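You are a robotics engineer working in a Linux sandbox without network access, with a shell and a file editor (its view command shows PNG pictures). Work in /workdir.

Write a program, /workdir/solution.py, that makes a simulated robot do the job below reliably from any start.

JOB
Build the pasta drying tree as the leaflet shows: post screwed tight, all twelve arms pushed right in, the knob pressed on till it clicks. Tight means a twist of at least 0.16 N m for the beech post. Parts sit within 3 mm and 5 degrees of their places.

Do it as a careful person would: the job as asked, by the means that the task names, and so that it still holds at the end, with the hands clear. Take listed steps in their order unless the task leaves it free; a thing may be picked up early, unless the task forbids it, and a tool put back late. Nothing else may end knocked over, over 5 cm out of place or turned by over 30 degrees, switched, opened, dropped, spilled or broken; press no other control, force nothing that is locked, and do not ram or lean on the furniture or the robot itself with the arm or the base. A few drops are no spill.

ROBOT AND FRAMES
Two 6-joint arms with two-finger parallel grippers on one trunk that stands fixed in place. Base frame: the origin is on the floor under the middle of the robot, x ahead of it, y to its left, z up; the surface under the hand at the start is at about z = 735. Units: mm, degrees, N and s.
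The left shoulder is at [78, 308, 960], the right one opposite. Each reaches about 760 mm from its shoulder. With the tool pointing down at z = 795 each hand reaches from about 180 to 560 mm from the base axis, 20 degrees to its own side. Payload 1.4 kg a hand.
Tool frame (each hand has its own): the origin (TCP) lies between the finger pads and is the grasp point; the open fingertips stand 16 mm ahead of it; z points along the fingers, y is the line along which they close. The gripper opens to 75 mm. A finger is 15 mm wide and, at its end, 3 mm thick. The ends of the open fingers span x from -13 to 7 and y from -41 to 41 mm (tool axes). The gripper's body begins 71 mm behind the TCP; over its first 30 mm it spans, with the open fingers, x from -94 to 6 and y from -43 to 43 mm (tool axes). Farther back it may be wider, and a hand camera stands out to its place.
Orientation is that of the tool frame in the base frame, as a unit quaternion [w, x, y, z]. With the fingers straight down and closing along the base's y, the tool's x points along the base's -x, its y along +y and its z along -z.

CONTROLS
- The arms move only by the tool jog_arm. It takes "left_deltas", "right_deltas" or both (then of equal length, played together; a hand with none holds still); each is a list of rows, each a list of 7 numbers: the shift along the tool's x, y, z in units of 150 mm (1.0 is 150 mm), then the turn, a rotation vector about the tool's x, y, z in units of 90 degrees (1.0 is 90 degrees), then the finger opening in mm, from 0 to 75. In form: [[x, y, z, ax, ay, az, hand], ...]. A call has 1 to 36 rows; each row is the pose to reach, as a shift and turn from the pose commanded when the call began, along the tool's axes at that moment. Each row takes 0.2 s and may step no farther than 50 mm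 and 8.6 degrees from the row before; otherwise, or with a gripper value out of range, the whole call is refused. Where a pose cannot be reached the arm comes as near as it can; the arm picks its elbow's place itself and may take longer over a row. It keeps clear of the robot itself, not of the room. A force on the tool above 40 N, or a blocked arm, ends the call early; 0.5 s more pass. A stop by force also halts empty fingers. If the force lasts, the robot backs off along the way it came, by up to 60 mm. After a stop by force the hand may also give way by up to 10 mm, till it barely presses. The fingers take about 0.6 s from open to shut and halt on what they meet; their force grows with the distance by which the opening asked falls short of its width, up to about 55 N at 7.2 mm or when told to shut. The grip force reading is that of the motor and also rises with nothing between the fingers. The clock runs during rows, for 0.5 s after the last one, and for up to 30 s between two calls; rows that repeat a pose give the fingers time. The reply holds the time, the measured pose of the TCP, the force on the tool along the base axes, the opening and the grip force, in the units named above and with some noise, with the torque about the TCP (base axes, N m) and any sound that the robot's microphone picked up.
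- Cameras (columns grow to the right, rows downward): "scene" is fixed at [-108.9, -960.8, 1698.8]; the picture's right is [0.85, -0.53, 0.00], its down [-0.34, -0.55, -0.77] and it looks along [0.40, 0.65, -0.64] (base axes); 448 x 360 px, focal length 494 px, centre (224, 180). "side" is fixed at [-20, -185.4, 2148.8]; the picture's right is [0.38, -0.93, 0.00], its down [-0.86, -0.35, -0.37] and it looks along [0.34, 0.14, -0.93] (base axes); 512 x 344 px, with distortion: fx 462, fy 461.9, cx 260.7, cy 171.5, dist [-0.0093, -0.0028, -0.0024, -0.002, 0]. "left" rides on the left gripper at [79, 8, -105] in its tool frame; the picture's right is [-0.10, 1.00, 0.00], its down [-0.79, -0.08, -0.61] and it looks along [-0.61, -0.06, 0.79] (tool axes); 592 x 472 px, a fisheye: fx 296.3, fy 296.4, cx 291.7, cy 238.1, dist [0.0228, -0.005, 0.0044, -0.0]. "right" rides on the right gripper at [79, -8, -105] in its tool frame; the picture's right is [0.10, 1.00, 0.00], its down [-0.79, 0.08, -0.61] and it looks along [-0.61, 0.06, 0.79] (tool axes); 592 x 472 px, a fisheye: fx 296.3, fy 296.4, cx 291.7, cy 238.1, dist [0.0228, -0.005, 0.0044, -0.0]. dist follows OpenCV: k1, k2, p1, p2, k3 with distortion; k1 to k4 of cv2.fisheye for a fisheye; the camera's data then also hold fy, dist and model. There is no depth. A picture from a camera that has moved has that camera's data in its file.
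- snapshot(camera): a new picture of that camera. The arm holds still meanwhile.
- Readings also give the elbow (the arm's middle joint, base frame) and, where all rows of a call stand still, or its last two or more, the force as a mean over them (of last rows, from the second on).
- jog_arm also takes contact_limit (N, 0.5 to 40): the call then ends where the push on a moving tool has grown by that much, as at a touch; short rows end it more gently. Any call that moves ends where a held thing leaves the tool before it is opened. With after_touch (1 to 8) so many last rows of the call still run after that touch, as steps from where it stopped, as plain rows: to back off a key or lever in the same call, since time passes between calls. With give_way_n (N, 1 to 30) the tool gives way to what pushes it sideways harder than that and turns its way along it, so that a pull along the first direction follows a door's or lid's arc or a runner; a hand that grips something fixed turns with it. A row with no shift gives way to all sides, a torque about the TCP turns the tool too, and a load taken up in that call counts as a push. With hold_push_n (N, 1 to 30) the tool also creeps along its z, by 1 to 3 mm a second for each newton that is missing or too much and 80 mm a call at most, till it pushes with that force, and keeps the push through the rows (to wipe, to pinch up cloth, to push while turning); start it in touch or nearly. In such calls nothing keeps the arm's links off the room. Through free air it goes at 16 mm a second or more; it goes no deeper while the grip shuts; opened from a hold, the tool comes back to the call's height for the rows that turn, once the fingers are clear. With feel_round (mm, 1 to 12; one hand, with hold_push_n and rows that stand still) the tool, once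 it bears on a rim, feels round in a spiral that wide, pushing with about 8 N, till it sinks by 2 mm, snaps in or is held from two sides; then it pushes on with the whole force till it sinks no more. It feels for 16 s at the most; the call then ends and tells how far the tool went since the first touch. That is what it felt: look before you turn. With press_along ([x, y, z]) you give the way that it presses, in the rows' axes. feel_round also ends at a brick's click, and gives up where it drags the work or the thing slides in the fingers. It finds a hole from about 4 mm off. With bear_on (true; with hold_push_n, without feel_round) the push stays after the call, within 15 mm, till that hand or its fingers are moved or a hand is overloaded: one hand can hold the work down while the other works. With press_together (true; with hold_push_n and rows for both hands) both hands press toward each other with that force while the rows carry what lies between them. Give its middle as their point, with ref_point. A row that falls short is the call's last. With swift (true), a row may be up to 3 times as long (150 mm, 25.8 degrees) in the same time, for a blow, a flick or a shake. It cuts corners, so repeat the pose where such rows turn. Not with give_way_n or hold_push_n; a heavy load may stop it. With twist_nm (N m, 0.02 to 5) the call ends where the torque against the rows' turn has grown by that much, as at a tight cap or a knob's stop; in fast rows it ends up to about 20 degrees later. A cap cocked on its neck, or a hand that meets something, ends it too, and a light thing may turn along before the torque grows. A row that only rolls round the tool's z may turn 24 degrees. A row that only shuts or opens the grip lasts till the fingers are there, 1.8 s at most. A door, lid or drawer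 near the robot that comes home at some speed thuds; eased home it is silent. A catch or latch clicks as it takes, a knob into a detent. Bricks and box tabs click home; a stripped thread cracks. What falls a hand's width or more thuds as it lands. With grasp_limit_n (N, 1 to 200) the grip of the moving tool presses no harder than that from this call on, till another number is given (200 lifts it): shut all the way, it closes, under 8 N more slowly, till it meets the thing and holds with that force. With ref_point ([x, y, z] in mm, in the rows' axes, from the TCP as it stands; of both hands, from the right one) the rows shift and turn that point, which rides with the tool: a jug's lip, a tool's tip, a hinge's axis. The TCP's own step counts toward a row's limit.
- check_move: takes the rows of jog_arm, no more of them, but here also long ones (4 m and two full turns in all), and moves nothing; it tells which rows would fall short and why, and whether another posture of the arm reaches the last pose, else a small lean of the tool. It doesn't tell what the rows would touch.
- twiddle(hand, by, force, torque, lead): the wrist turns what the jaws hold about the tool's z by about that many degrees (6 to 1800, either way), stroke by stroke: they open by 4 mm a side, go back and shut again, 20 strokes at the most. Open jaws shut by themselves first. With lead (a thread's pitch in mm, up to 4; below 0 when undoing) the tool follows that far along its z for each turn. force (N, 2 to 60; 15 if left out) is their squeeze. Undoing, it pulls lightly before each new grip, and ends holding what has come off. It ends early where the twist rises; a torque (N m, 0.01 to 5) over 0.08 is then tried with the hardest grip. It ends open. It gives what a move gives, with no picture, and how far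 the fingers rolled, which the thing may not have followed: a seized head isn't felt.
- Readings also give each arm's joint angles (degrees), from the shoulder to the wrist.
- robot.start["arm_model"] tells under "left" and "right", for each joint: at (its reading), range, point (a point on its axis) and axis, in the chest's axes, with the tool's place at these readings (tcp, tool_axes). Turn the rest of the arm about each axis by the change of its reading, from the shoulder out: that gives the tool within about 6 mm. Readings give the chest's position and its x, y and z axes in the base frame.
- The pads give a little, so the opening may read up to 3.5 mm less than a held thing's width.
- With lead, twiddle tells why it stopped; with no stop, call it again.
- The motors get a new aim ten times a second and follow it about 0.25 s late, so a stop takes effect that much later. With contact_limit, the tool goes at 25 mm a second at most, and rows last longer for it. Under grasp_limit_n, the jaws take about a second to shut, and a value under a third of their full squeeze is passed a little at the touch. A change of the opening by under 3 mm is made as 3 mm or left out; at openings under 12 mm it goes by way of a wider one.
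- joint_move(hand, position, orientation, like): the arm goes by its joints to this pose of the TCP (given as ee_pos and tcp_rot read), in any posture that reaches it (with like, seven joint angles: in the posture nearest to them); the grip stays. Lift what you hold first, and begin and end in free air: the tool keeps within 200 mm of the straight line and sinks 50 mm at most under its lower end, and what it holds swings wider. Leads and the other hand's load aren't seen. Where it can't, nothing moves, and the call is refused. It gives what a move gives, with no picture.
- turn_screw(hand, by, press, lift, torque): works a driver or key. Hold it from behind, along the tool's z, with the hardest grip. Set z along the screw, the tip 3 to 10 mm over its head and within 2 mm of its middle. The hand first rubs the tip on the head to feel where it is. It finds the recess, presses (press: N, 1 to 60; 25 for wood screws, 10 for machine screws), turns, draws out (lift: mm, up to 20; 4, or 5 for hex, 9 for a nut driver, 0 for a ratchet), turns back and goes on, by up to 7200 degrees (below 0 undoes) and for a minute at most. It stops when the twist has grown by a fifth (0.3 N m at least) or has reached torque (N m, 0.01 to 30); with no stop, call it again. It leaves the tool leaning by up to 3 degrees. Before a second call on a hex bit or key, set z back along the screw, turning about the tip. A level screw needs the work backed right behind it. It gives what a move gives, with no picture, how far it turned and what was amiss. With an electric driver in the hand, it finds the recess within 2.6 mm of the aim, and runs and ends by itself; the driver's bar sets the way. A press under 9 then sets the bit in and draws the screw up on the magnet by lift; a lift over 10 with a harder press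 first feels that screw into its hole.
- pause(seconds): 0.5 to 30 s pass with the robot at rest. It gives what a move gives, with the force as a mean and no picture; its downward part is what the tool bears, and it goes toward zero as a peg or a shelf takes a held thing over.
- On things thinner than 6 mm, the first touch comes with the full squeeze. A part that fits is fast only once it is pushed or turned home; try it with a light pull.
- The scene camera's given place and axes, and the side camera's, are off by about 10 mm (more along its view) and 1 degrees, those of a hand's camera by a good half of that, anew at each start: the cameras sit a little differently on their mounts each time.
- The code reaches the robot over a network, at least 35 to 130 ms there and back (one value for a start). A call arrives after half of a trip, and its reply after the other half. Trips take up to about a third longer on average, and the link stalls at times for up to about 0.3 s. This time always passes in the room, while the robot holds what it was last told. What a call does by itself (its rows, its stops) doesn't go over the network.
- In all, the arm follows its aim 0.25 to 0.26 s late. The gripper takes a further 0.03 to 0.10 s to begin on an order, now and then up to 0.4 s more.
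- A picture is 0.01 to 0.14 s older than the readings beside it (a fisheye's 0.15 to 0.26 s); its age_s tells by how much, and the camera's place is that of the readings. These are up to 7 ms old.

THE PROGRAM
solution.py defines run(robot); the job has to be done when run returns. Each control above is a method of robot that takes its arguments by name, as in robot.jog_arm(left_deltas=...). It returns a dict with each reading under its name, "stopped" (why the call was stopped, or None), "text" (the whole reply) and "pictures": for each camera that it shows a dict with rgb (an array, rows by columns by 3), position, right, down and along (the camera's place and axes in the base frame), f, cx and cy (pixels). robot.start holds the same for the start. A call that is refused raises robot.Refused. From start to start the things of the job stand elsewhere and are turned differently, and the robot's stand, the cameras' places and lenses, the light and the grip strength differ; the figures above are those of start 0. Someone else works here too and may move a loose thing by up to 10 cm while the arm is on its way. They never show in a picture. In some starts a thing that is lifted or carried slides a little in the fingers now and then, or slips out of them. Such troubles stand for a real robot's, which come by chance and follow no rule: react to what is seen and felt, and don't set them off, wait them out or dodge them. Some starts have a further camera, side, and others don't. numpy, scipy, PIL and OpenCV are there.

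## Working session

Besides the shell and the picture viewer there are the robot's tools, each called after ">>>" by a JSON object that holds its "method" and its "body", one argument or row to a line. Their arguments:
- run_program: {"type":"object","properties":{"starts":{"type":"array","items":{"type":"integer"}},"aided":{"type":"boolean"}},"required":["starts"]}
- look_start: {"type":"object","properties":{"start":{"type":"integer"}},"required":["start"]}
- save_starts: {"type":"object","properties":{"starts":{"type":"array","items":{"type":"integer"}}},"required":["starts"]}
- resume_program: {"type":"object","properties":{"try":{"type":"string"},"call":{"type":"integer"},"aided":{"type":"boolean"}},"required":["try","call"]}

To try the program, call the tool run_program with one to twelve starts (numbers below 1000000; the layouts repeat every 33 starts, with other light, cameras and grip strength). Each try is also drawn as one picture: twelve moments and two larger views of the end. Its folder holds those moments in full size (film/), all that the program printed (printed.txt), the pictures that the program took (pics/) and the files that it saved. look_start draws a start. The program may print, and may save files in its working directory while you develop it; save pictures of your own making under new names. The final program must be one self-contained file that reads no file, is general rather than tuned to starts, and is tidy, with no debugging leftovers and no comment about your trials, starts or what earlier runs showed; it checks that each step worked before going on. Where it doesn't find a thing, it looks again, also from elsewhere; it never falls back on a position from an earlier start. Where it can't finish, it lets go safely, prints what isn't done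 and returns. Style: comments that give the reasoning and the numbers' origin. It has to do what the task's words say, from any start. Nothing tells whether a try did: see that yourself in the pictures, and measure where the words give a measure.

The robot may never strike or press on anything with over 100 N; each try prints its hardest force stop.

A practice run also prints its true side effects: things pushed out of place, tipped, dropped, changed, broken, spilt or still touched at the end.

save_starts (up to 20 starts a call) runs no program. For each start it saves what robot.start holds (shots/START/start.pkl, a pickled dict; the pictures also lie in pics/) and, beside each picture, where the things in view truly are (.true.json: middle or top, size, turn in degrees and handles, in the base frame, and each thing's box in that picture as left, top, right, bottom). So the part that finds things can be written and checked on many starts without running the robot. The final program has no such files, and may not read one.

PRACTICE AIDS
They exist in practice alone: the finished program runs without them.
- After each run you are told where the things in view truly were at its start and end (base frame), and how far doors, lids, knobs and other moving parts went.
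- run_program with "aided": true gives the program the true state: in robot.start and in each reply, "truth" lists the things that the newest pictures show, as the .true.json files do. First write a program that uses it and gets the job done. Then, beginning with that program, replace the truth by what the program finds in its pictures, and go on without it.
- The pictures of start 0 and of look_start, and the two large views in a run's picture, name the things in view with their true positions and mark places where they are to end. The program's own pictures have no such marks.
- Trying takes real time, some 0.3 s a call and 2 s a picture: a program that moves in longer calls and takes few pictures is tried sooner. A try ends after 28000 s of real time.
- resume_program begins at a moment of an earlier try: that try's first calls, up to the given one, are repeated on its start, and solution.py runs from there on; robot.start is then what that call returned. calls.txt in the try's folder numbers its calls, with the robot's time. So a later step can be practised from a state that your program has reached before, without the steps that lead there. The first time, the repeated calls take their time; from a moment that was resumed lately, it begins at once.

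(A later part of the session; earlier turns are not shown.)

```bash
cd /workdir && cat harness.py
```

```text
"""harness.py exp=h.py starts.. : runs the job with perfect arms and no pictures, from recorded surveys (cached) or from the truth"""
from fakebot import *
import traceback,time
from lay import truth
def from_truth(g,s):
    r=Plain(g,'/workdir/runs/011_start9'); g['DBG']['robot']=r; job=g['Job'](r); G=type('G',(),g); Z=G.Z
    for arm in job.arms: arm.told=arm.read=arm.q=G.SURVEY[3].copy()
    T=truth(s); clutter=G.GRID[...,0]<200
    for arm,rack in job.racks.items():
        d=[t for t in T if t['name']=='dowel arm' and t['centre'][1]*arm.side>0]; c=np.array([t['centre'] for t in d]); yaw=d[0]['yaw']; a=g['heading'](yaw+90)
        u=c@a; mid=c.mean(0)+a*((u.min()+u.max())/2-u.mean())
        if len(d)<6: mid=mid+a*arm.side*(190-np.ptp(u))/2
        job.put(rack,g['frame'](g['spin'](2,yaw),mid),g['flat'](1,1))
        for _,p,q,_ in rack.solids_at(rack.pose):
            job.dowels.append(job.add('dowel',G.DOWEL,width=12)); job.put(job.dowels[-1],g['along'](q-p,p,-Z),g['flat'](1,1))
        rack.solids=[]
    for t in T:
        c=np.array(t['centre'],float); tl=np.radians(t['tilt']); ax=g['heading'](t['yaw']-90)*np.sin(tl)+Z*np.cos(tl)
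        if t['name']=='marble foot': job.put(job.foot,g['frame'](p=np.r_[c[:2],735]),np.ones(6))
        if t['name']=='beech post': job.put(job.post,g['along'](ax,c-125*ax),np.ones(6))
        if t['name']=='red top knob': job.put(job.knob,g['along'](ax,c-22.5*ax),np.ones(6))
        if t['name']=='post holder': clutter|=g['norm'](G.GRID[...,:2]-c[:2])<42
    job.leaflet=g['distance_to'](G.GRID[...,0]>710); job.clutter=g['distance_to'](clutter|(G.GRID[...,0]>690)); job.spot=job.work_spot([job.knob,job.post])
    return job
def state(g,s,fresh=False):
    f=f'/tmp/rp/state{s}.bin'; g['DBG']['file']=None
    if not os.path.exists(f):
        D=[d for d in sorted(glob.glob(f'/workdir/runs/0*_start*')) if int(d.split('start')[1])%33==int(s) and os.path.exists(d+'/calls.jsonl') and d[14:17]>='007' and d[14:17]!='012' and len(glob.glob(d+'/pics/*.png'))>=12 and os.path.exists(d+'/dbg.txt') and open(d+'/dbg.txt').read(4).startswith(('[0]','[1]'))]
        if D:
            r=Plain(g,D[-1]); g['DBG']['robot']=r; job=g['Job'](r); job.survey()
        else: job=from_truth(g,int(s))
        g['DBG']['n']=s; CK(job,'x'); os.rename(f'ck_{s}_x.bin',f)
    g['DBG']['robot']=None
    return g['restore'](open(f,'rb').read())
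def perfect(g,job):
    J=g['Job']; job.t=0; job.pics=0; job.robot=type('R',(),dict(snapshot=lambda s,camera:0))()
    where=lambda:[f.name for f in traceback.extract_stack()[-5:-2]]
    def play(self,moves,**o):
        moves={a:r for a,r in moves.items() if r}
        if not moves: return True
        n=max(map(len,moves.values())); self.t+=.2*n+.7
        for arm,rows in moves.items():
            Q=np.array([q for q,_ in rows]); lee=g['leeway'](Q).min(); own=self.own_room(arm,Q,self.hand_balls(arm)).min()
            if lee<0: g['dbg']('WARN leeway',lee,arm.name,where(),Q[g['leeway'](Q).argmin()].round())
            if own<-3: g['dbg']('WARN body',own,arm.name,where())
            arm.told,arm.grip=rows[-1]; arm.read=arm.q=arm.told; arm.width=arm.grip or (43 if 'grasp_limit_n' in o else arm.width); arm.torque=arm.force=np.zeros(3)
            if where()[-1]=='holds' and len(rows)==5: arm.read=arm.q=rows[0][0]
        self.heard+='snap'; self.stopped=None; return True
    def picture(self,arm): self.pics+=1; return type('V',(),dict(arm=arm,q=arm.q))
    take=J.take
    def take2(self,picks,*a,**k):
        def squeeze(o,**k):
            for arm in o: arm.grip=0; arm.width=picks[arm][0].width-1
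        self.squeeze=squeeze; take(self,picks,*a,**k); del self.squeeze
    g['veins']=lambda *a:0; g['has_turned']=lambda *a:True
    def stroke(self,arm,start,angle,shift): J.stroke(self,arm,start,angle*(.5 if self.tight else 1),shift); return .3
    def find_holes(self,v): self.tree.holes=list(g['HOLES']); return True
    job.__class__=type('P',(J,),dict(play=play,picture=picture,see=lambda *a,**k:1,take=take2,find_holes=find_holes,stroke=stroke,depth=lambda s,a:19,see_held=lambda *a:True,tip=lambda s,a,d:np.array([0,0,-18]) if where()[-1]=='check_seated' else J.tip(s,a,d)))
if __name__=='__main__':
    A=[a for a in sys.argv[1:] if '=' in a]; g=load(None,A); os.makedirs('/tmp/rp',exist_ok=True); os.chdir('/tmp/rp'); CK=g['checkpoint']; g['checkpoint']=lambda *a:None
    for s in [a for a in sys.argv[1:] if '=' not in a]:
        try:
            job=state(g,s); perfect(g,job); [setattr(r,'frame',g['RACK_RAILS']) for r in job.racks.values()]; g['DBG']['file']=sys.stdout; g['DBG']['n']=s; t0=time.time()
            g['dry'](job)
        except Exception as e: print(s,'FAIL',repr(e),[f.name for f in traceback.extract_tb(e.__traceback__)][2:],getattr(job,'level',None) if 'job' in dir() else '') if type(e).__name__=='Mishap' else (traceback.print_exc(-3),sys.exit())
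        print(s,'robot s',round(job.t),'pics',job.pics,'cpu',round(time.time()-t0,1),flush=True)
```

```bash
cd /workdir && cat > /tmp/ed1.py <<'E'
from sub import sub
# --- crowded dowels
sub(4, '''    def rest(self, *arms):''', '''    def crowd(self, thing):
        """The loose things of its kind that lie within a finger's room of a thing."""
        line = carry(thing.pose, np.outer(np.linspace(0, DOWEL_L, 8), Z))
        return [t for t in self.scene() if t.name == thing.name and t is not thing and not t.fast
                and to_segment(line, *t.solids_at(t.pose)[0][1:3]).min() < RACK_PITCH - 7]

    def opening(self, thing):
        return min(75, thing.width + (SPARE / 3 if self.crowd(thing) else SPARE))

    def picking(self, arm, thing, tools):
        """How well a hand gets at a thing. At a pinch, its slim fingers wedge a crowd apart."""
        score = self.ease(arm, tools, [thing], self.opening(thing), (0, HOVER))
        if score.max() == -np.inf and self.crowd(thing):
            score = self.ease(arm, tools, [thing] + self.crowd(thing), self.opening(thing), (0, HOVER)) - 60
        return score

    def rest(self, *arms):''')
sub(4, '''self.travel(goals, min(75, max(thing.width for thing, _ in picks.values()) + SPARE))''',
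       '''self.travel(goals, min(self.opening(thing) for thing, _ in picks.values()))''')
sub(4, '''            self.check(arm, thing, "is not where it was")
            halfway''', '''            # A dowel in its hole is seen end on against the post, so the tree is the better guide.
            self.check(arm, self.tree if self.tree and thing.fast else thing, "is not where it was")
            halfway''')
sub(4, '''    passing = None                              # a thing that is only being taken elsewhere
''', '''    passing = None                              # a thing that is only being taken elsewhere
    tree = None                                 # foot and post once they are joined, and all that is added
''')
sub(5, '''        self.tree = None                        # foot and post once they are joined, and all that is added
''', '')
sub(4, '''picking = self.ease(arm, thing.pose @ grasps, [thing], opening, (0, HOVER))
            picking -= ''', '''picking = self.picking(arm, thing, thing.pose @ grasps)
            picking -= ''')
sub(6, '''score = self.ease(arm, pose @ DOWEL_GRASPS, [dowel], dowel.width + SPARE, (0, HOVER))''',
       '''score = self.picking(arm, dowel, pose @ DOWEL_GRASPS)''')
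sub(6, '''+ 100 * (at[2] < TABLE + 12) - 60''', '''+ 100 * (abs(at[2] - TABLE - RACK_H) > 7) - 60''')
sub(5, "rod_grasps([0], (104, 95), (33, 27), (7, 12), [180])", "rod_grasps([0], (98, 92), (33, 27), (7, 12), [180])")
# --- thresholds
sub(5, '''TRIES_A_STEP, MISHAPS''', '''GONE = 0.35                                     # a thing that is elsewhere fits by less, a half hidden one by more
TRIES_A_STEP, MISHAPS''')
sub(5, '''            if (fit or 0) < 0.5:
                raise Mishap(f"the {base.name} is not where it was")''', '''            if (fit or 0) < GONE:
                raise Mishap(f"the {base.name} is not where it was")''')
sub(5, '''            if (fit or 0) < 0.5:
                raise Mishap("the tree is not where it was")
            pattern''', '''            if (fit or 0) < GONE:
                raise Mishap("the tree is not where it was")
            pattern''')
# --- seat check
sub(6, '''    def mouth(self, arm):
        """The frame at the mouth of the hole that this hand fills next: z out of it, x down.

        For the high holes it is rolled, so that the fingers point forwards and the arm reaches.
        """
        holes = [self.tree.pose @ hole_frame(self.level, half) for half in (0, 1)]
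        roll = spin(2, -arm.side * ROLL * self.level)
        return max(holes, key=lambda hole: arm.side * hole[1, 2]) @ frame(roll, POST_R * Z)
''', '''    def hole(self, arm):
        """The level and half of the hole that this hand fills next."""
        return self.level, int(arm.side * (self.tree.pose @ hole_frame(self.level, 0))[1, 2] < 0)

    def mouth(self, arm):
        """The frame at the mouth of that hole: z out of it, x down.

        For the high holes it is rolled, so that the fingers point forwards and the arm reaches.
        """
        return self.tree.pose @ hole_frame(*self.hole(arm)) @ frame(spin(2, -arm.side * ROLL * self.level), POST_R * Z)
''')
sub(6, '''        self.put(dowel, backed(self.mouth(arm), HOLE_DEPTH), np.ones(6) / 2)
        self.loosen(dowel, [0, 0, 3, 2, 2, 0], dowel.pose)
''', '''        self.put(dowel, self.tree.pose @ in_hole(*self.hole(arm)), np.ones(6) / 2)
        self.loosen(dowel, [0, 0, 3, 1, 0, 0], dowel.pose)
''')
E
python3 /tmp/ed1.py && cat replay.py go.py t_est.py | head -70; ls runs/017_start4/*.bin | head -30; ls runs/017_start4/pics | wc -l;  ls runs/016_start4/pics | wc -l
```

```text
"""replay.py rundir [exp=..] [ck=..]: runs the current sources on a try's recorded replies (draws the fits into v/)"""
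import sys,json,glob,subprocess,os,numpy as np,cv2
from PIL import Image
def load(d,extra=()):
    f=f'/tmp/dev_sol{os.getpid()}.py'
    subprocess.run(['python3','/workdir/build.py','out='+f,*extra],check=True)
    g={'__name__':'sol'}; exec(compile(open(f).read(),f,'exec'),g); return g
class Done(BaseException): pass
class Fake:
    class Refused(Exception): pass
    def __init__(s,d,first=0,g=None):
        s.G=g
        s.L=[json.loads(l) for l in open(d+'/calls.jsonl')]; s.P={}
        for f in sorted(glob.glob(d+'/pics/*t.json')): s.P.setdefault(tuple(json.load(open(f))['position']),[]).append(f[:-5]+'.png')
        s.start=s.L[0]['r']; s.L=[l for l in s.L[1:] if l['n']>first]
    def __getattr__(s,name):
        if name.startswith('__'): raise AttributeError(name)
        def call(**kw):
            def sig(n,k): return (n,k.get('camera'),sorted(x for x in k if x!='swift'),[round(v[-1][6]/4) for x,v in sorted(k.items()) if 'deltas' in x])
            size=lambda k:max([len(v) for x,v in k.items() if 'deltas' in x],default=0)
            small=lambda k:0<size(k)<=3 and 'grasp_limit_n' not in k
            same=lambda l:sig(l['name'],l['kw'])==sig(name,kw) and abs(size(l['kw'])-size(kw))<=max(1,size(kw)//3)
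            k=0
            while k<min(4,len(s.L)-1) and not same(s.L[k]) and small(s.L[k]['kw']): k+=1
            if not s.L or not same(s.L[k]):
                if small(kw) and s.__dict__.get('last'): s.G['DBG']['n']-=1; return s.last
                if not s.L or s.L[0]['name']!=name or s.L[0]['kw'].get('camera')!=kw.get('camera'): raise Done(f'{name} vs {s.L[0]["name"] if s.L else None} at {s.L and s.L[0]["n"]}')
                k=0
            del s.L[:k]; s.G['DBG']['n']=s.L[0]['n']; r=s.L.pop(0)['r']
            if name=='jog_arm': s.last=r
            for c,p in r.get('pictures',{}).items():
                fs=s.P[tuple(p['position'])]; p['rgb']=np.array(Image.open(fs.pop(0) if len(fs)>1 else fs[0]).convert('RGB'))
            return r
        return call
def drawer(g,tag=''):
    D={}
    def draw(v,t,uv,fits):
        n=getattr(v,'n',None) or g['DBG']['n']; v.n=n
        if n not in D: D[n]=cv2.resize(v.rgb.astype(np.uint8),None,fx=2,fy=2,interpolation=cv2.INTER_CUBIC)
        for q,f in zip(uv,fits): cv2.circle(D[n],tuple((q*2+.5).round().astype(int)),1,(0,60,255) if f else (255,0,255),-1)
    g['DBG']['draw']=draw
    return lambda:[Image.fromarray(im).save(f'/workdir/v/r{tag}{n}.png') for n,im in D.items()]
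if __name__=='__main__':
    d=os.path.abspath(glob.glob(sys.argv[1])[0]); g=load(d,sys.argv[2:]); os.makedirs('/tmp/rp',exist_ok=True); os.chdir('/tmp/rp'); save=drawer(g)
    try: g['run'](Fake(d,g.get('FIRST_CALL',0),g))
    except Done as e: print('replay ended:',e)
    save()
def experiment(job):
    fails = 0
    while job.steps_left() and fails < 4:
        if not job.attempt(job.next_step):
            fails += 1; job.attempt(job.recover, job.survey)
    job.attempt(lambda: job.recover(giving_up=True))
"""t_est.py variant.. : estimate minus truth of the dowels' tips in the mouth frame, at the look from 12 mm"""
from replay import *
import re,pickle
from multiprocessing import Pool
g=load(None,[]); g['DBG']['file']=None; g['checkpoint']=lambda *a:None; G=type('G',(),g)
np.set_printoptions(precision=1,suppress=True,floatmode='fixed',sign=' ')
def true_tip(job,arm,th):
    d=job.held(arm)[0]; W=d.world(); mid=g['carry'](W,75*G.Z)
    t=min((t for t in th if t['name']=='dowel arm'),key=lambda t:g['norm'](t['centre']-mid)); p=[t for t in th if t['name']=='beech post']
    if g['norm'](t['centre']-mid)>12 or not p: return None
    p=p[0]; ax=g['heading'](t['yaw']); ax*=np.sign(ax@W[:3,2])
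    r=np.radians(t['tilt']); h=t['foot_top_z'][1]-t['foot_top_z'][0]-12*(abs(np.cos(r))+abs(np.sin(r)))
    s=np.sign(W[2,2])*max(h,0)/150 if h>2.5 else np.clip(W[2,2],-max(h,.6)/150,max(h,.6)/150)
    ax=g['unit'](ax+s*G.Z); c=np.array(t['centre']); c[2]=(c[2]+np.mean(t['foot_top_z'])*2)/3
    M=job.mouth(arm); az=g['azimuth'](M[:3,2]); az=az+g['wrap'](p['yaw']-az,30)
    T=g['along'](g['heading'](az),np.r_[p['centre'][:2],759+G.HOLE_Z[job.level]]+22*g['heading'](az),-G.Z)
    return g['carry'](g['inv'](T),c-75*ax), g['carry'](g['inv'](T),c), T
runs/017_start4/ck_106_fit_level0.bin
runs/017_start4/ck_121_lined0.bin
runs/017_start4/ck_12_erect_post0.bin
runs/017_start4/ck_135_lined0.bin
runs/017_start4/ck_151_fit_level1.bin
runs/017_start4/ck_165_lined1.bin
runs/017_start4/ck_179_lined1.bin
runs/017_start4/ck_195_fit_level2.bin
runs/017_start4/ck_209_lined2.bin
runs/017_start4/ck_223_lined2.bin
runs/017_start4/ck_237_lined2.bin
runs/017_start4/ck_253_fit_level3.bin
runs/017_start4/ck_267_lined3.bin
runs/017_start4/ck_281_lined3.bin
runs/017_start4/ck_295_lined3.bin
runs/017_start4/ck_311_fit_level4.bin
runs/017_start4/ck_325_lined4.bin
runs/017_start4/ck_343_lined4.bin
runs/017_start4/ck_359_lined4.bin
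runs/017_start4/ck_375_fit_level5.bin
runs/017_start4/ck_389_lined5.bin
runs/017_start4/ck_407_lined5.bin
runs/017_start4/ck_419_press_knob6.bin
runs/017_start4/ck_67_screw_post0.bin
280
460
```

```bash
cd /workdir && cat > t_seat.py <<'E'
from replay import *
import re
g=load(None,[]); g['DBG']['file']=None; G=type('G',(),g)
out={}
for f in sorted(glob.glob('runs/01[67]_*/ck_*_fit_level[1-5].bin')+glob.glob('runs/01[67]_*/ck_*_press_knob6.bin')):
    d=os.path.dirname(f); n=int(re.search(r'ck_(\d+)',f)[1])
    if d not in out: out[d]=Fake(d,0,g)
    F=out[d]; L={l['n']:l for l in F.L}
    if not(L[n]['name']==L[n-1]['name']=='snapshot' and L[n-2]['name']=='jog_arm' and 'left_deltas' in L[n-2]['kw'] and 'right_deltas' in L[n-2]['kw']): continue
    row=[]
    for variant in range(3):
        job=g['restore'](open(f,'rb').read()); job.level-=1; del job.tree.frame[-2:]; job.tree.holes+=[(job.level,0),(job.level,1)]
        for k in (n-1,n):
            c=L[k]['kw']['camera']; p=L[k]['r']['pictures'][c]; arm=job.arms[c=='right']
            try: p['rgb']=np.array(Image.open(F.P[tuple(p['position'])][-1]).convert('RGB'))
            except KeyError: continue
            view=G.View(arm,p); job.see(view,job.tree); dowel=job.add('dowel',G.DOWEL)
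            if variant==0:
                job.put(dowel,g['backed'](job.mouth(arm),18),np.ones(6)/2); job.loosen(dowel,[0,0,3,2,2,0],dowel.pose)
            else:
                job.put(dowel,job.tree.pose@g['in_hole'](*job.hole(arm)),np.ones(6)/2); job.loosen(dowel,[0,0,3,1,0,0] if variant==1 else [0,0,3,1,1,0],dowel.pose)
            s=job.see(view,dowel,doubt=False) or 0
            row.append(f'{s:.2f} {job.tip(arm,dowel)[2]:5.1f}')
    print(d[5:],job.level,' | '.join(row),flush=True)
E
timeout 550 python3 t_seat.py
```

```text
Traceback (most recent call last):
  File "/workdir/t_seat.py", line 12, in <module>
    job=g['restore'](open(f,'rb').read()); job.level-=1; del job.tree.frame[-2:]; job.tree.holes+=[(job.level,0),(job.level,1)]
  File "/tmp/dev_sol3955.py", line 234, in restore
    return _Un(_io.BytesIO(_zlib.decompress(data))).load()
           ~~~~~~~~~~~~~~~~~~~~~~~~~~~~~~~~~~~~~~~~~~~~~^^
  File "/tmp/dev_sol3955.py", line 230, in persistent_load
    def persistent_load(s, k): return DBG['robot'] if k == '_robot' else globals()[k]
                                      ~~~^^^^^^^^^
KeyError: 'robot'
```

```bash
cd /workdir && sed -i "s/^out={}/out={}; g['DBG']['robot']=None/" t_seat.py && timeout 560 python3 t_seat.py
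```

```text
016_start11 0 0.83 -16.1 | 0.93 -17.0 | 0.85 -16.1 | 0.93 -17.1 | 0.83 -16.4 | 0.93 -17.3
016_start11 1 0.90 -16.3 | 0.85 -16.2 | 0.92 -17.4 | 0.79 -17.2 | 0.90 -17.1 | 0.79 -16.8
016_start11 2 0.93 -17.5 | 0.88 -17.1 | 0.91 -17.6 | 0.88 -18.0 | 0.93 -17.9 | 0.88 -17.9
016_start11 3 0.95 -16.2 | 0.91 -17.8 | 0.94 -15.7 | 0.91 -17.7 | 0.94 -16.1 | 0.91 -18.0
016_start11 4 0.96 -16.2 | 0.88 -16.0 | 0.96 -16.1 | 0.89 -17.3 | 0.96 -16.3 | 0.89 -17.0
016_start11 5 0.92 -17.7 | 0.94 -18.1 | 0.92 -18.0 | 0.94 -18.5 | 0.90 -17.9 | 0.94 -18.3
016_start12 0 0.90 -16.3 | 0.93 -15.7 | 0.90 -16.6 | 0.92 -16.7 | 0.91 -16.8 | 0.93 -16.3
016_start12 1 0.84 -16.5 | 0.90 -17.4 | 0.86 -17.0 | 0.86 -17.9 | 0.86 -16.8 | 0.84 -17.2
016_start12 2 0.88 -18.0 | 0.84 -17.4 | 0.90 -18.6 | 0.83 -17.9 | 0.90 -18.7 | 0.83 -18.1
016_start12 3 0.91 -17.5 | 0.93 -18.1 | 0.91 -17.3 | 0.91 -17.2 | 0.91 -17.6 | 0.93 -19.1
016_start12 4 0.95 -16.9 | 0.88 -17.4 | 0.95 -17.0 | 0.89 -17.2 | 0.95 -16.8 | 0.91 -18.0
016_start12 5 0.95 -17.7 | 0.88 -19.0 | 0.93 -18.2 | 0.90 -19.1 | 0.93 -17.9 | 0.90 -19.2
016_start2 0 0.88 -16.5 | 0.92 -16.5 | 0.88 -16.3 | 0.90 -16.6 | 0.88 -16.9 | 0.90 -16.9
016_start2 1 0.82 -15.0 | 0.84 -16.1 | 0.85 -16.3 | 0.84 -17.1 | 0.86 -15.8 | 0.84 -16.8
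016_start2 1 0.00 -18.0 | 0.90 -15.4 | 0.00 -18.0 | 0.92 -16.4 | 0.00 -18.0 | 0.92 -16.6
016_start2 1 0.00 -18.0 | 0.91 -15.6 | 0.00 -18.0 | 0.87 -16.8 | 0.00 -18.0 | 0.87 -17.1
016_start2 1 0.00 -18.0 | 0.94 -15.1 | 0.00 -18.0 | 0.92 -16.1 | 0.00 -18.0 | 0.92 -16.4
016_start2 1 0.00 -18.0 | 0.87 -15.2 | 0.00 -18.0 | 0.88 -16.6 | 0.00 -18.0 | 0.88 -16.7
016_start2 1 0.00 -18.0 | 0.90 -15.5 | 0.00 -18.0 | 0.90 -16.7 | 0.00 -18.0 | 0.88 -16.9
016_start3 0 0.88 -15.5 | 0.92 -15.6 | 0.88 -15.6 | 0.92 -15.8 | 0.88 -15.9 | 0.92 -15.9
016_start3 1 0.90 -16.1 | 0.78 -15.3 | 0.90 -16.9 | 0.79 -16.8 | 0.90 -17.0 | 0.77 -16.3
016_start3 2 0.94 -16.8 | 0.88 -14.3 | 0.90 -17.1 | 0.86 -16.5 | 0.90 -17.1 | 0.83 -15.7
016_start3 3 0.95 -16.7 | 0.95 -17.0 | 0.96 -15.9 | 0.94 -16.3 | 0.95 -16.6 | 0.95 -17.4
016_start3 4 0.95 -16.3 | 0.90 -15.8 | 0.95 -16.1 | 0.90 -16.7 | 0.95 -16.3 | 0.90 -16.8
016_start3 5 0.93 -17.1 | 0.96 -14.8 | 0.95 -17.7 | 0.93 -15.3 | 0.95 -17.7 | 0.93 -15.4
016_start4 0 0.85 -16.5 | 0.94 -15.5 | 0.84 -16.5 | 0.94 -15.4 | 0.85 -16.7 | 0.94 -15.8
016_start4 1 0.81 -16.3 | 0.90 -16.3 | 0.84 -16.7 | 0.89 -17.0 | 0.84 -16.7 | 0.89 -16.9
016_start4 1 0.00 -18.0 | 0.00 -18.0 | 0.00 -18.0 | 0.00 -18.0 | 0.00 -18.0 | 0.00 -18.0
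016_start4 1 0.94 -15.5 | 0.00 -18.0 | 0.95 -17.0 | 0.00 -18.0 | 0.95 -16.7 | 0.00 -18.0
016_start4 1 0.00 -18.0 | 0.00 -18.0 | 0.00 -18.0 | 0.00 -18.0 | 0.00 -18.0 | 0.00 -18.0
016_start4 1 0.00 -18.0 | 0.00 -18.0 | 0.93 -18.0 | 0.00 -18.0 | 0.93 -18.0 | 0.00 -18.0
016_start4 1 0.00 -18.0 | 0.00 -18.0 | 0.00 -18.0 | 0.00 -18.0 | 0.00 -18.0 | 0.00 -18.0
016_start9 0 0.89 -17.1 | 0.91 -15.0 | 0.87 -17.0 | 0.91 -15.5 | 0.87 -17.5 | 0.91 -15.5
016_start9 1 0.88 -16.3 | 0.82 -18.6 | 0.84 -17.0 | 0.84 -17.8 | 0.84 -16.7 | 0.82 -18.3
016_start9 2 0.92 -17.7 | 0.84 -17.0 | 0.92 -17.8 | 0.84 -17.8 | 0.92 -18.0 | 0.85 -17.6
016_start9 3 0.83 -18.2 | 0.91 -17.0 | 0.85 -17.2 | 0.91 -16.0 | 0.83 -17.9 | 0.91 -17.4
016_start9 4 0.93 -16.1 | 0.92 -16.5 | 0.93 -16.6 | 0.91 -17.2 | 0.93 -16.5 | 0.91 -17.3
016_start9 5 0.91 -15.9 | 0.90 -17.1 | 0.91 -16.4 | 0.92 -18.0 | 0.91 -16.4 | 0.92 -17.6
017_start13 0 0.74 -15.4 | 0.98 -16.3 | 0.74 -16.0 | 0.98 -16.0 | 0.74 -15.9 | 0.98 -16.4
017_start13 1 0.80 -16.1 | 0.89 -16.1 | 0.79 -16.5 | 0.87 -16.9 | 0.79 -16.5 | 0.87 -16.6
017_start13 1 0.00 -18.0 | 0.89 -16.7 | 0.00 -18.0 | 0.91 -16.9 | 0.00 -18.0 | 0.94 -17.8
017_start13 2 0.76 -15.5 | 0.85 -16.5 | 0.79 -16.9 | 0.85 -17.4 | 0.78 -16.4 | 0.85 -17.1
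017_start13 2 0.00 -18.0 | 0.87 -15.1 | 0.00 -18.0 | 0.87 -15.9 | 0.00 -18.0 | 0.87 -15.9
017_start13 2 0.00 -18.0 | 0.84 -15.2 | 0.00 -18.0 | 0.84 -16.0 | 0.00 -18.0 | 0.84 -16.0
017_start13 2 0.00 -18.0 | 0.89 -15.6 | 0.00 -18.0 | 0.89 -16.3 | 0.00 -18.0 | 0.89 -16.4
017_start13 2 0.00 -18.0 | 0.90 -15.9 | 0.00 -18.0 | 0.91 -16.4 | 0.00 -18.0 | 0.91 -16.6
017_start13 2 0.00 -18.0 | 0.85 -15.2 | 0.00 -18.0 | 0.87 -16.4 | 0.00 -18.0 | 0.87 -15.9
017_start19 0 0.95 -16.7 | 0.80 -15.0 | 0.95 -16.6 | 0.80 -15.4 | 0.95 -17.0 | 0.80 -15.3
017_start19 1 0.93 -17.5 | 0.86 -15.6 | 0.96 -18.3 | 0.86 -16.8 | 0.96 -18.3 | 0.86 -16.4
017_start19 2 0.97 -16.9 | 0.80 -16.2 | 0.97 -17.5 | 0.80 -17.9 | 0.96 -17.4 | 0.80 -17.4
017_start19 3 0.93 -17.0 | 0.92 -16.9 | 0.93 -16.6 | 0.90 -16.5 | 0.93 -17.0 | 0.90 -17.5
017_start19 4 0.94 -19.2 | 0.93 -18.1 | 0.94 -18.7 | 0.93 -17.6 | 0.96 -18.9 | 0.93 -18.4
017_start19 5 0.87 -18.7 | 0.93 -16.5 | 0.88 -19.0 | 0.93 -16.7 | 0.87 -19.1 | 0.93 -16.9
017_start2 0 0.88 -15.7 | 0.90 -14.7 | 0.88 -15.9 | 0.90 -17.1 | 0.88 -16.2 | 0.90 -15.6
017_start2 1 0.86 -16.4 | 0.85 -16.6 | 0.86 -17.2 | 0.81 -18.2 | 0.85 -16.8 | 0.82 -17.5
017_start2 1 0.00 -18.0 | 0.84 -16.4 | 0.00 -18.0 | 0.81 -16.8 | 0.00 -18.0 | 0.81 -17.5
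017_start2 2 0.91 -16.4 | 0.79 -15.2 | 0.91 -17.5 | 0.79 -17.0 | 0.91 -17.2 | 0.79 -16.2
017_start2 3 0.93 -17.2 | 0.88 -16.0 | 0.93 -16.7 | 0.86 -16.7 | 0.93 -17.2 | 0.86 -16.7
017_start2 3 0.82 -18.4 | 0.00 -18.0 | 0.82 -21.6 | 0.00 -18.0 | 0.82 -20.3 | 0.00 -18.0
017_start2 3 0.85 -18.9 | 0.00 -18.0 | 0.85 -22.4 | 0.00 -18.0 | 0.89 -16.9 | 0.00 -18.0
017_start2 3 0.00 -18.0 | 0.00 -18.0 | 0.00 -18.0 | 0.00 -18.0 | 0.00 -18.0 | 0.00 -18.0
017_start2 3 0.82 -18.7 | 0.91 -18.1 | 0.82 -22.6 | 0.87 -18.2 | 0.82 -20.5 | 0.87 -18.1
017_start2 3 0.90 -18.5 | 0.00 -18.0 | 0.94 -17.4 | 0.00 -18.0 | 0.90 -20.9 | 0.00 -18.0
017_start26 0 0.76 -16.8 | 0.93 -16.8 | 0.76 -16.6 | 0.93 -16.4 | 0.76 -17.2 | 0.94 -16.8
017_start26 0 0.82 -15.5 | 0.00 -18.0 | 0.82 -15.7 | 0.00 -18.0 | 0.82 -16.1 | 0.00 -18.0
017_start26 0 0.83 -15.9 | 0.00 -18.0 | 0.83 -16.2 | 0.00 -18.0 | 0.83 -16.4 | 0.00 -18.0
017_start26 0 1.00 -15.6 | 0.00 -18.0 | 1.00 -16.3 | 0.00 -18.0 | 1.00 -16.2 | 0.00 -18.0
017_start26 0 0.00 -18.0 | 0.00 -18.0 | 0.00 -18.0 | 0.00 -18.0 | 0.00 -18.0 | 0.00 -18.0
017_start4 0 0.82 -15.6 | 0.94 -14.7 | 0.82 -16.0 | 0.94 -15.3 | 0.82 -15.9 | 0.94 -15.2
017_start4 1 0.80 -15.6 | 0.86 -15.2 | 0.82 -16.4 | 0.86 -16.1 | 0.82 -16.1 | 0.85 -15.9
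017_start4 2 0.82 -15.6 | 0.87 -15.6 | 0.82 -17.2 | 0.88 -16.3 | 0.83 -16.5 | 0.88 -16.4
017_start4 3 0.88 -16.1 | 0.85 -15.0 | 0.86 -16.4 | 0.85 -15.2 | 0.86 -16.4 | 0.85 -15.6
017_start4 4 0.92 -16.2 | 0.82 -15.8 | 0.92 -16.4 | 0.80 -16.1 | 0.93 -16.4 | 0.80 -16.3
017_start4 5 0.84 -14.7 | 0.86 -16.5 | 0.85 -15.4 | 0.86 -16.6 | 0.85 -15.1 | 0.86 -16.8
017_start7 0 0.91 -16.1 | 0.95 -14.4 | 0.91 -16.5 | 0.95 -15.6 | 0.91 -16.7 | 0.95 -15.1
017_start7 1 0.92 -16.8 | 0.96 -15.1 | 0.93 -17.4 | 0.93 -17.3 | 0.93 -17.5 | 0.95 -16.4
017_start7 2 0.93 -17.6 | 0.93 -15.1 | 0.92 -18.3 | 0.89 -16.5 | 0.94 -18.4 | 0.89 -16.2
017_start7 3 0.96 -17.6 | 0.96 -15.8 | 0.96 -16.7 | 0.96 -16.5 | 0.96 -17.5 | 0.96 -16.5
017_start7 4 0.93 -18.8 | 0.94 -16.3 | 0.97 -16.4 | 0.94 -17.4 | 0.93 -17.9 | 0.94 -17.2
017_start7 5 0.92 -17.7 | 0.96 -15.5 | 0.92 -17.9 | 0.95 -16.3 | 0.92 -18.0 | 0.95 -16.0
017_start7 5 0.00 -18.0 | 0.00 -18.0 | 0.00 -18.0 | 0.00 -18.0 | 0.00 -18.0 | 0.00 -18.0
```

```bash
cd /workdir && cat > t_seat2.py <<'E'
from replay import *
g=load(None,[]); g['DBG']['file']=None; G=type('G',(),g); g['DBG']['robot']=None
d='runs/017_start26'; F=Fake(d,0,g); L={l['n']:l for l in F.L}
for variant in range(3):
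    job=g['restore'](open(d+'/ck_519_fit_level1.bin','rb').read()); row=[]
    for x in list(job.dowels):
        if x.fast: job.retire(x)
    save=drawer(g,f's{variant}_')
    for k in (504,505):
        c=L[k]['kw']['camera']; p=L[k]['r']['pictures'][c]; arm=job.arms[c=='right']; g['DBG']['n']=k
        p['rgb']=np.array(Image.open(F.P[tuple(p['position'])][-1]).convert('RGB'))
        view=G.View(arm,p); job.drift(arm,view.q); job.see(view,job.tree); dowel=job.add('dowel',G.DOWEL)
        if variant==0:
            job.put(dowel,g['backed'](job.mouth(arm),18),np.ones(6)/2); job.loosen(dowel,[0,0,3,2,2,0],dowel.pose)
        else:
            job.put(dowel,job.tree.pose@g['in_hole'](*job.hole(arm)),np.ones(6)/2); job.loosen(dowel,[0,0,3,1,0,0] if variant==1 else [0,0,3,1,1,0],dowel.pose)
        s=job.see(view,dowel,doubt=False) or 0
        row.append(f'{s:.2f} {job.tip(arm,dowel)[2]:5.1f}')
    print(row); save()
E
python3 t_seat2.py; python3 -c "
from PIL import Image
a=Image.open('/workdir/v/rs1_505.png').crop((400,80,900,620)); b=Image.open('/workdir/v/rs1_504.png').crop((380,120,880,660))
c=Image.new('RGB',(1000,540)); c.paste(b,(0,0)); c.paste(a,(500,0)); c.save('/workdir/v/m.png')"
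```

```text
['0.74 -16.4', '0.80 -18.0']
['0.75 -16.3', '0.72  -9.7']
['0.75 -16.7', '0.57  -9.8']
```

View /workdir/v/m.png

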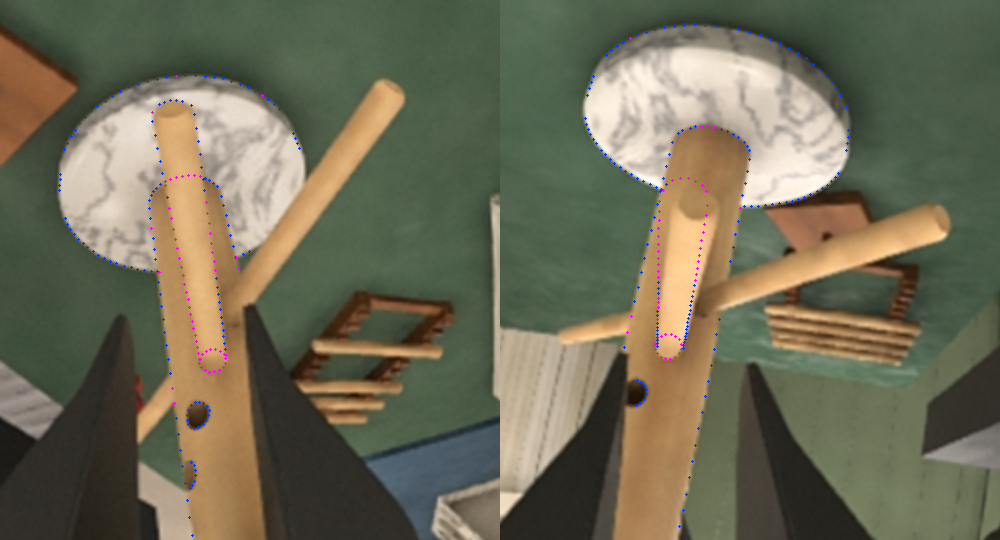

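```bash
cd /workdir && cat > /tmp/ed2.py <<'E'
from sub import sub
import re
s=open('src/p6_arms.py').read()
a=s.index('    def check_seated'); b=s.index('    def fit_level')
s=s[:a]+'''    def check_seated(self, arm, dowel):
        """Looks at a dowel that was let go: along it and, if the post is then behind it, from the side."""
        for again in range(2):
            if again:
                across = [(azimuth(dowel.pose[:3, 2]), 80)]
                self.travel({arm: self.viewpoint(arm, middle(dowel.pose), 130, across)}, 75)
            view, (fit,) = self.look(arm, self.tree)
            self.put(dowel, self.tree.pose @ in_hole(*self.hole(arm)), np.ones(6) / 2)
            self.loosen(dowel, [0, 0, 3, 1, 0, 0], dowel.pose)      # its hole lets it slide and swing
            fits = [fit or 0, self.see(view, dowel, doubt=False) or 0]
            dbg("left in", fits, self.tip(arm, dowel))  #D
            if min(fits) > 0.5 and self.tip(arm, dowel)[2] < 4.5 - HOLE_DEPTH:
                return
        raise Mishap("an arm did not stay in its hole")

'''+s[b:]
a=s.index('    def enter'); b=s.index('    def press_home')
s=s[:a]+'''    def creep(self, arms, aside):
        """Takes the tips to just before their holes, aiming so far aside.

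        Friction leaves a hand about 1 mm off, anew after each move; so it moves till it reads right.
        """
        for depth in (-7, -4, -2.5, -2.5, -2.5, -2.5, -2.5):
            self.glide({arm: shifted(self.aim(arm, depth), self.mouth(arm)[:3, :2] @ aside) for arm in arms},
                       GENTLE, relative=True)
            [self.depth(arm) for arm in arms]  #D
            arms = [arm for arm in arms if depth < -3 or norm(self.tip(arm, *self.held(arm))[:2] - aside) > 0.7]

    def enter(self, arms, aside):
        """Feels the dowels into their holes; one that meets the post instead is drawn back.

        Told to its full depth, a blocked one reads up to 7 mm deep by what yields, a free one over 13.
        """
        self.bear(self.seats([arm for arm in self.arms if arm not in arms], HOLE_DEPTH), [0, 3])
        self.creep(arms, aside)
        dbg("crept")  #D
        ways = {arm: -self.mouth(arm)[:3, 2] for arm in arms}
        self.play(self.feel({arm: (shifted(arm.tool(), 3 * way), way) for arm, way in ways.items()}, 4, 4.5))
        [self.depth(arm) for arm in arms]  #D
        self.bear(self.seats(self.arms, HOLE_DEPTH), [0, 0, 0])
        for arm in arms:
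            self.held(arm)[0].fast = self.depth(arm) > 10
        dbg("entered")  #D
        self.glide({arm: self.aim(arm, -15) for arm in arms if not self.held(arm)[0].fast})

'''+s[b:]
open('src/p6_arms.py','w').write(s)
sub(6,'''                self.enter(outside, 1.3 * (again > 1) * heading(90 * again)[:2])    # lest one error repeat itself
''','''                # A little high, as a touch drags the tip down; later aside, lest one error repeat itself.
                self.enter(outside, [-0.5, 0] + 1.3 * (again > 1) * heading(90 * again)[:2])
''')
sub(6,'''        self.play({arm: [(pushing(arm, arm.reading_for(seat), force * way), 0) for force in forces]
                   for arm, (seat, way) in seats.items()})''','''        if any(norm(gap(arm.tool(), seat)) > 40 for arm, (seat, _) in seats.items()):
            raise Mishap("a hand is not where it has to push")
        self.play({arm: [(pushing(arm, arm.reading_for(seat), force * way), 0) for force in forces]
                   for arm, (seat, way) in seats.items()})''')
sub(6,"if mishaps > 7: return  #D","if mishaps > 5: return  #D")
E
python3 /tmp/ed2.py && ./hs.sh
```

```text
0 FAIL ('a hand is not where it has to push') ['next_step', 'fit_level', 'press_home', 'bear'] 0 214 pics 37 cpu 2.3
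1 FAIL ('a hand is not where it has to push') ['next_step', 'fit_level', 'press_home', 'bear'] 0 214 pics 37 cpu 2.6
2 FAIL ('a hand is not where it has to push') ['next_step', 'fit_level', 'press_home', 'bear'] 0 234 pics 40 cpu 3.0
3 route(-2, '') FAIL ('a hand is not where it has to push') ['next_step', 'fit_level', 'press_home', 'bear'] 0 253 pics 43 cpu 6.2
4 route(-4, '') FAIL ('a hand is not where it has to push') ['next_step', 'fit_level', 'press_home', 'bear'] 0 230 pics 40 cpu 4.1
5 FAIL ('a hand is not where it has to push') ['next_step', 'fit_level', 'press_home', 'bear'] 0 191 pics 30 cpu 2.8
6 route(-4, '') FAIL ('a hand is not where it has to push') ['next_step', 'fit_level', 'press_home', 'bear'] 0 218 pics 38 cpu 3.8
7 route(-2, '') FAIL ('a hand is not where it has to push') ['next_step', 'fit_level', 'press_home', 'bear'] 0 218 pics 33 cpu 4.8
8 route(-6, '') FAIL ('a hand is not where it has to push') ['next_step', 'fit_level', 'press_home', 'bear'] 0 233 pics 37 cpu 4.3
9 route(-1, '') FAIL ('a hand is not where it has to push') ['next_step', 'fit_level', 'press_home', 'bear'] 1 235 pics 40 cpu 4.5
10 FAIL ('a hand is not where it has to push') ['next_step', 'fit_level', 'press_home', 'bear'] 0 213 pics 32 cpu 2.7
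11 FAIL ('a hand is not where it has to push') ['next_step', 'fit_level', 'press_home', 'bear'] 0 200 pics 30 cpu 3.1
12 route(-8, '') FAIL ('a hand is not where it has to push') ['next_step', 'fit_level', 'press_home', 'bear'] 0 235 pics 37 cpu 4.1
13 FAIL ('a hand is not where it has to push') ['next_step', 'fit_level', 'press_home', 'bear'] 0 216 pics 37 cpu 3.7
14 FAIL ('a hand is not where it has to push') ['next_step', 'fit_level', 'press_home', 'bear'] 0 252 pics 43 cpu 5.3
15 FAIL ('a hand is not where it has to push') ['next_step', 'fit_level', 'press_home', 'bear'] 0 210 pics 30 cpu 4.8
16 FAIL ('a hand is not where it has to push') ['next_step', 'fit_level', 'press_home', 'bear'] 1 239 pics 43 cpu 2.7
17 FAIL ('a hand is not where it has to push') ['next_step', 'fit_level', 'press_home', 'bear'] 0 218 pics 33 cpu 3.2
18 route(-2, '') FAIL ('a hand is not where it has to push') ['next_step', 'fit_level', 'press_home', 'bear'] 1 234 pics 40 cpu 4.7
19 FAIL ('a hand is not where it has to push') ['next_step', 'fit_level', 'press_home', 'bear'] 0 207 pics 30 cpu 2.6
20 FAIL ('a hand is not where it has to push') ['next_step', 'fit_level', 'press_home', 'bear'] 0 214 pics 33 cpu 3.5
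21 route(-4, '') FAIL ('a hand is not where it has to push') ['next_step', 'fit_level', 'press_home', 'bear'] 0 248 pics 40 cpu 4.0
22 FAIL ('a hand is not where it has to push') ['next_step', 'fit_level', 'press_home', 'bear'] 0 223 pics 40 cpu 2.2
23 FAIL ('a hand is not where it has to push') ['next_step', 'fit_level', 'press_home', 'bear'] 1 231 pics 40 cpu 2.4
24 FAIL ('a hand is not where it has to push') ['next_step', 'fit_level', 'press_home', 'bear'] 0 222 pics 37 cpu 3.9
25 route(-5, '') FAIL ('a hand is not where it has to push') ['next_step', 'fit_level', 'press_home', 'bear'] 0 231 pics 40 cpu 3.3
26 route(-1, '') FAIL ('a hand is not where it has to push') ['next_step', 'fit_level', 'press_home', 'bear'] 0 248 pics 43 cpu 3.8
27 FAIL ('a hand is not where it has to push') ['next_step', 'fit_level', 'press_home', 'bear'] 1 247 pics 43 cpu 3.3
28 FAIL ('a hand is not where it has to push') ['next_step', 'fit_level', 'press_home', 'bear'] 0 210 pics 33 cpu 2.8
29 FAIL ('a hand is not where it has to push') ['next_step', 'fit_level', 'press_home', 'bear'] 1 248 pics 43 cpu 3.1
30 route(-3, '') FAIL ('a hand is not where it has to push') ['next_step', 'fit_level', 'press_home', 'bear'] 0 260 pics 43 cpu 4.0
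31 route(-1, '') FAIL ('a hand is not where it has to push') ['next_step', 'fit_level', 'press_home', 'bear'] 0 220 pics 37 cpu 3.2
32 FAIL ('a hand is not where it has to push') ['next_step', 'fit_level', 'press_home', 'bear'] 0 242 pics 40 cpu 2.9
times [214, 214, 234, 253, 230, 191, 218, 218, 233, 235, 213, 200, 235, 216, 252, 210, 239, 218, 234, 207, 214, 248, 223, 231, 222, 231, 248, 247, 210, 248, 260, 220, 242]
```

```bash
cd /workdir && python3 - <<'E'
from sub import sub
sub('harness.py','''    def find_holes(self,v)''','''    def bear(self,seats,forces):
        J.bear(self,seats,forces)
        for arm,(seat,_) in seats.items(): arm.q=arm.read=arm.told=arm.reading_for(seat)
    def find_holes(self,v)''')
sub('harness.py','dict(play=play,','dict(play=play,bear=bear,')
E
./hs.sh | cut -c1-220
```

```text
3 route(-2, '') 565 pics 118 cpu 7.2
4 route(-4, '') 442 pics 100 cpu 4.7
5 route(-2, '') 439 pics 96 cpu 6.2
6 route(-4, '') 433 pics 98 cpu 4.8
7 route(-2, '') 519 pics 108 cpu 5.8
8 route(-6, '') 462 pics 100 cpu 4.0
9 route(-1, '') 416 pics 90 cpu 5.2
12 route(-8, '') 441 pics 97 cpu 4.8
18 route(-2, '') 416 pics 90 cpu 5.3
21 route(-4, '') 467 pics 100 cpu 6.8
25 route(-5, '') 441 pics 100 cpu 4.8
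26 route(-1, '') 559 pics 118 cpu 7.1
30 route(-3, '') 466 pics 103 cpu 6.4
31 route(-1, '') 435 pics 97 cpu 4.8
times [427, 425, 447, 565, 442, 439, 433, 519, 462, 416, 435, 502, 441, 428, 559, 416, 418, 424, 416, 457, 423, 467, 437, 414, 435, 441, 559, 429, 491, 429, 466, 435, 451]
```

```bash
cd /workdir && cat > t_crowd.py <<'E'
from replay import *
g=load(None,[]); g['DBG']['file']=None; G=type('G',(),g); g['DBG']['robot']=None
for f in sorted(glob.glob('runs/017_start2/ck_*_fit_level4.bin'))[:2]:
    job=g['restore'](open(f,'rb').read())
    print([g['middle'](d.pose).round() for d in job.dowels if d.pose is not None])
    for arm in job.arms:
        if job.held(arm): print('held'); continue
        c=job.choose_dowel(arm,job.supply(arm))
        print(arm.name,c and (g['middle'](c[1]).round(),job.opening(c[0]),len(job.crowd(c[0])),job.picking(arm,c[0],c[1]@G.DOWEL_GRASPS).round()))
E
python3 t_crowd.py; python3 build.py
```

```text
[array([545., 291., 757.]), array([555., 328., 756.]), array([ 427., -389.,  756.]), array([ 427., -411.,  757.])]
left (array([545., 291., 757.]), 30.0, 0, array([44., 44., 44., 44., 44., 44., 44., 44.]))
right (array([ 427., -389.,  756.]), 18.0, 1, array([17., 26., 18., 28., 17., 26., 18., 28.]))
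[array([546., 292., 756.]), array([555., 329., 756.]), array([ 427., -390.,  757.]), array([ 427., -411.,  758.])]
left (array([546., 292., 756.]), 30.0, 0, array([44., 44., 44., 44., 44., 44., 44., 44.]))
right (array([ 427., -411.,  758.]), 18.0, 1, array([18., 26., 18., 26., 18., 26., 18., 26.]))
```

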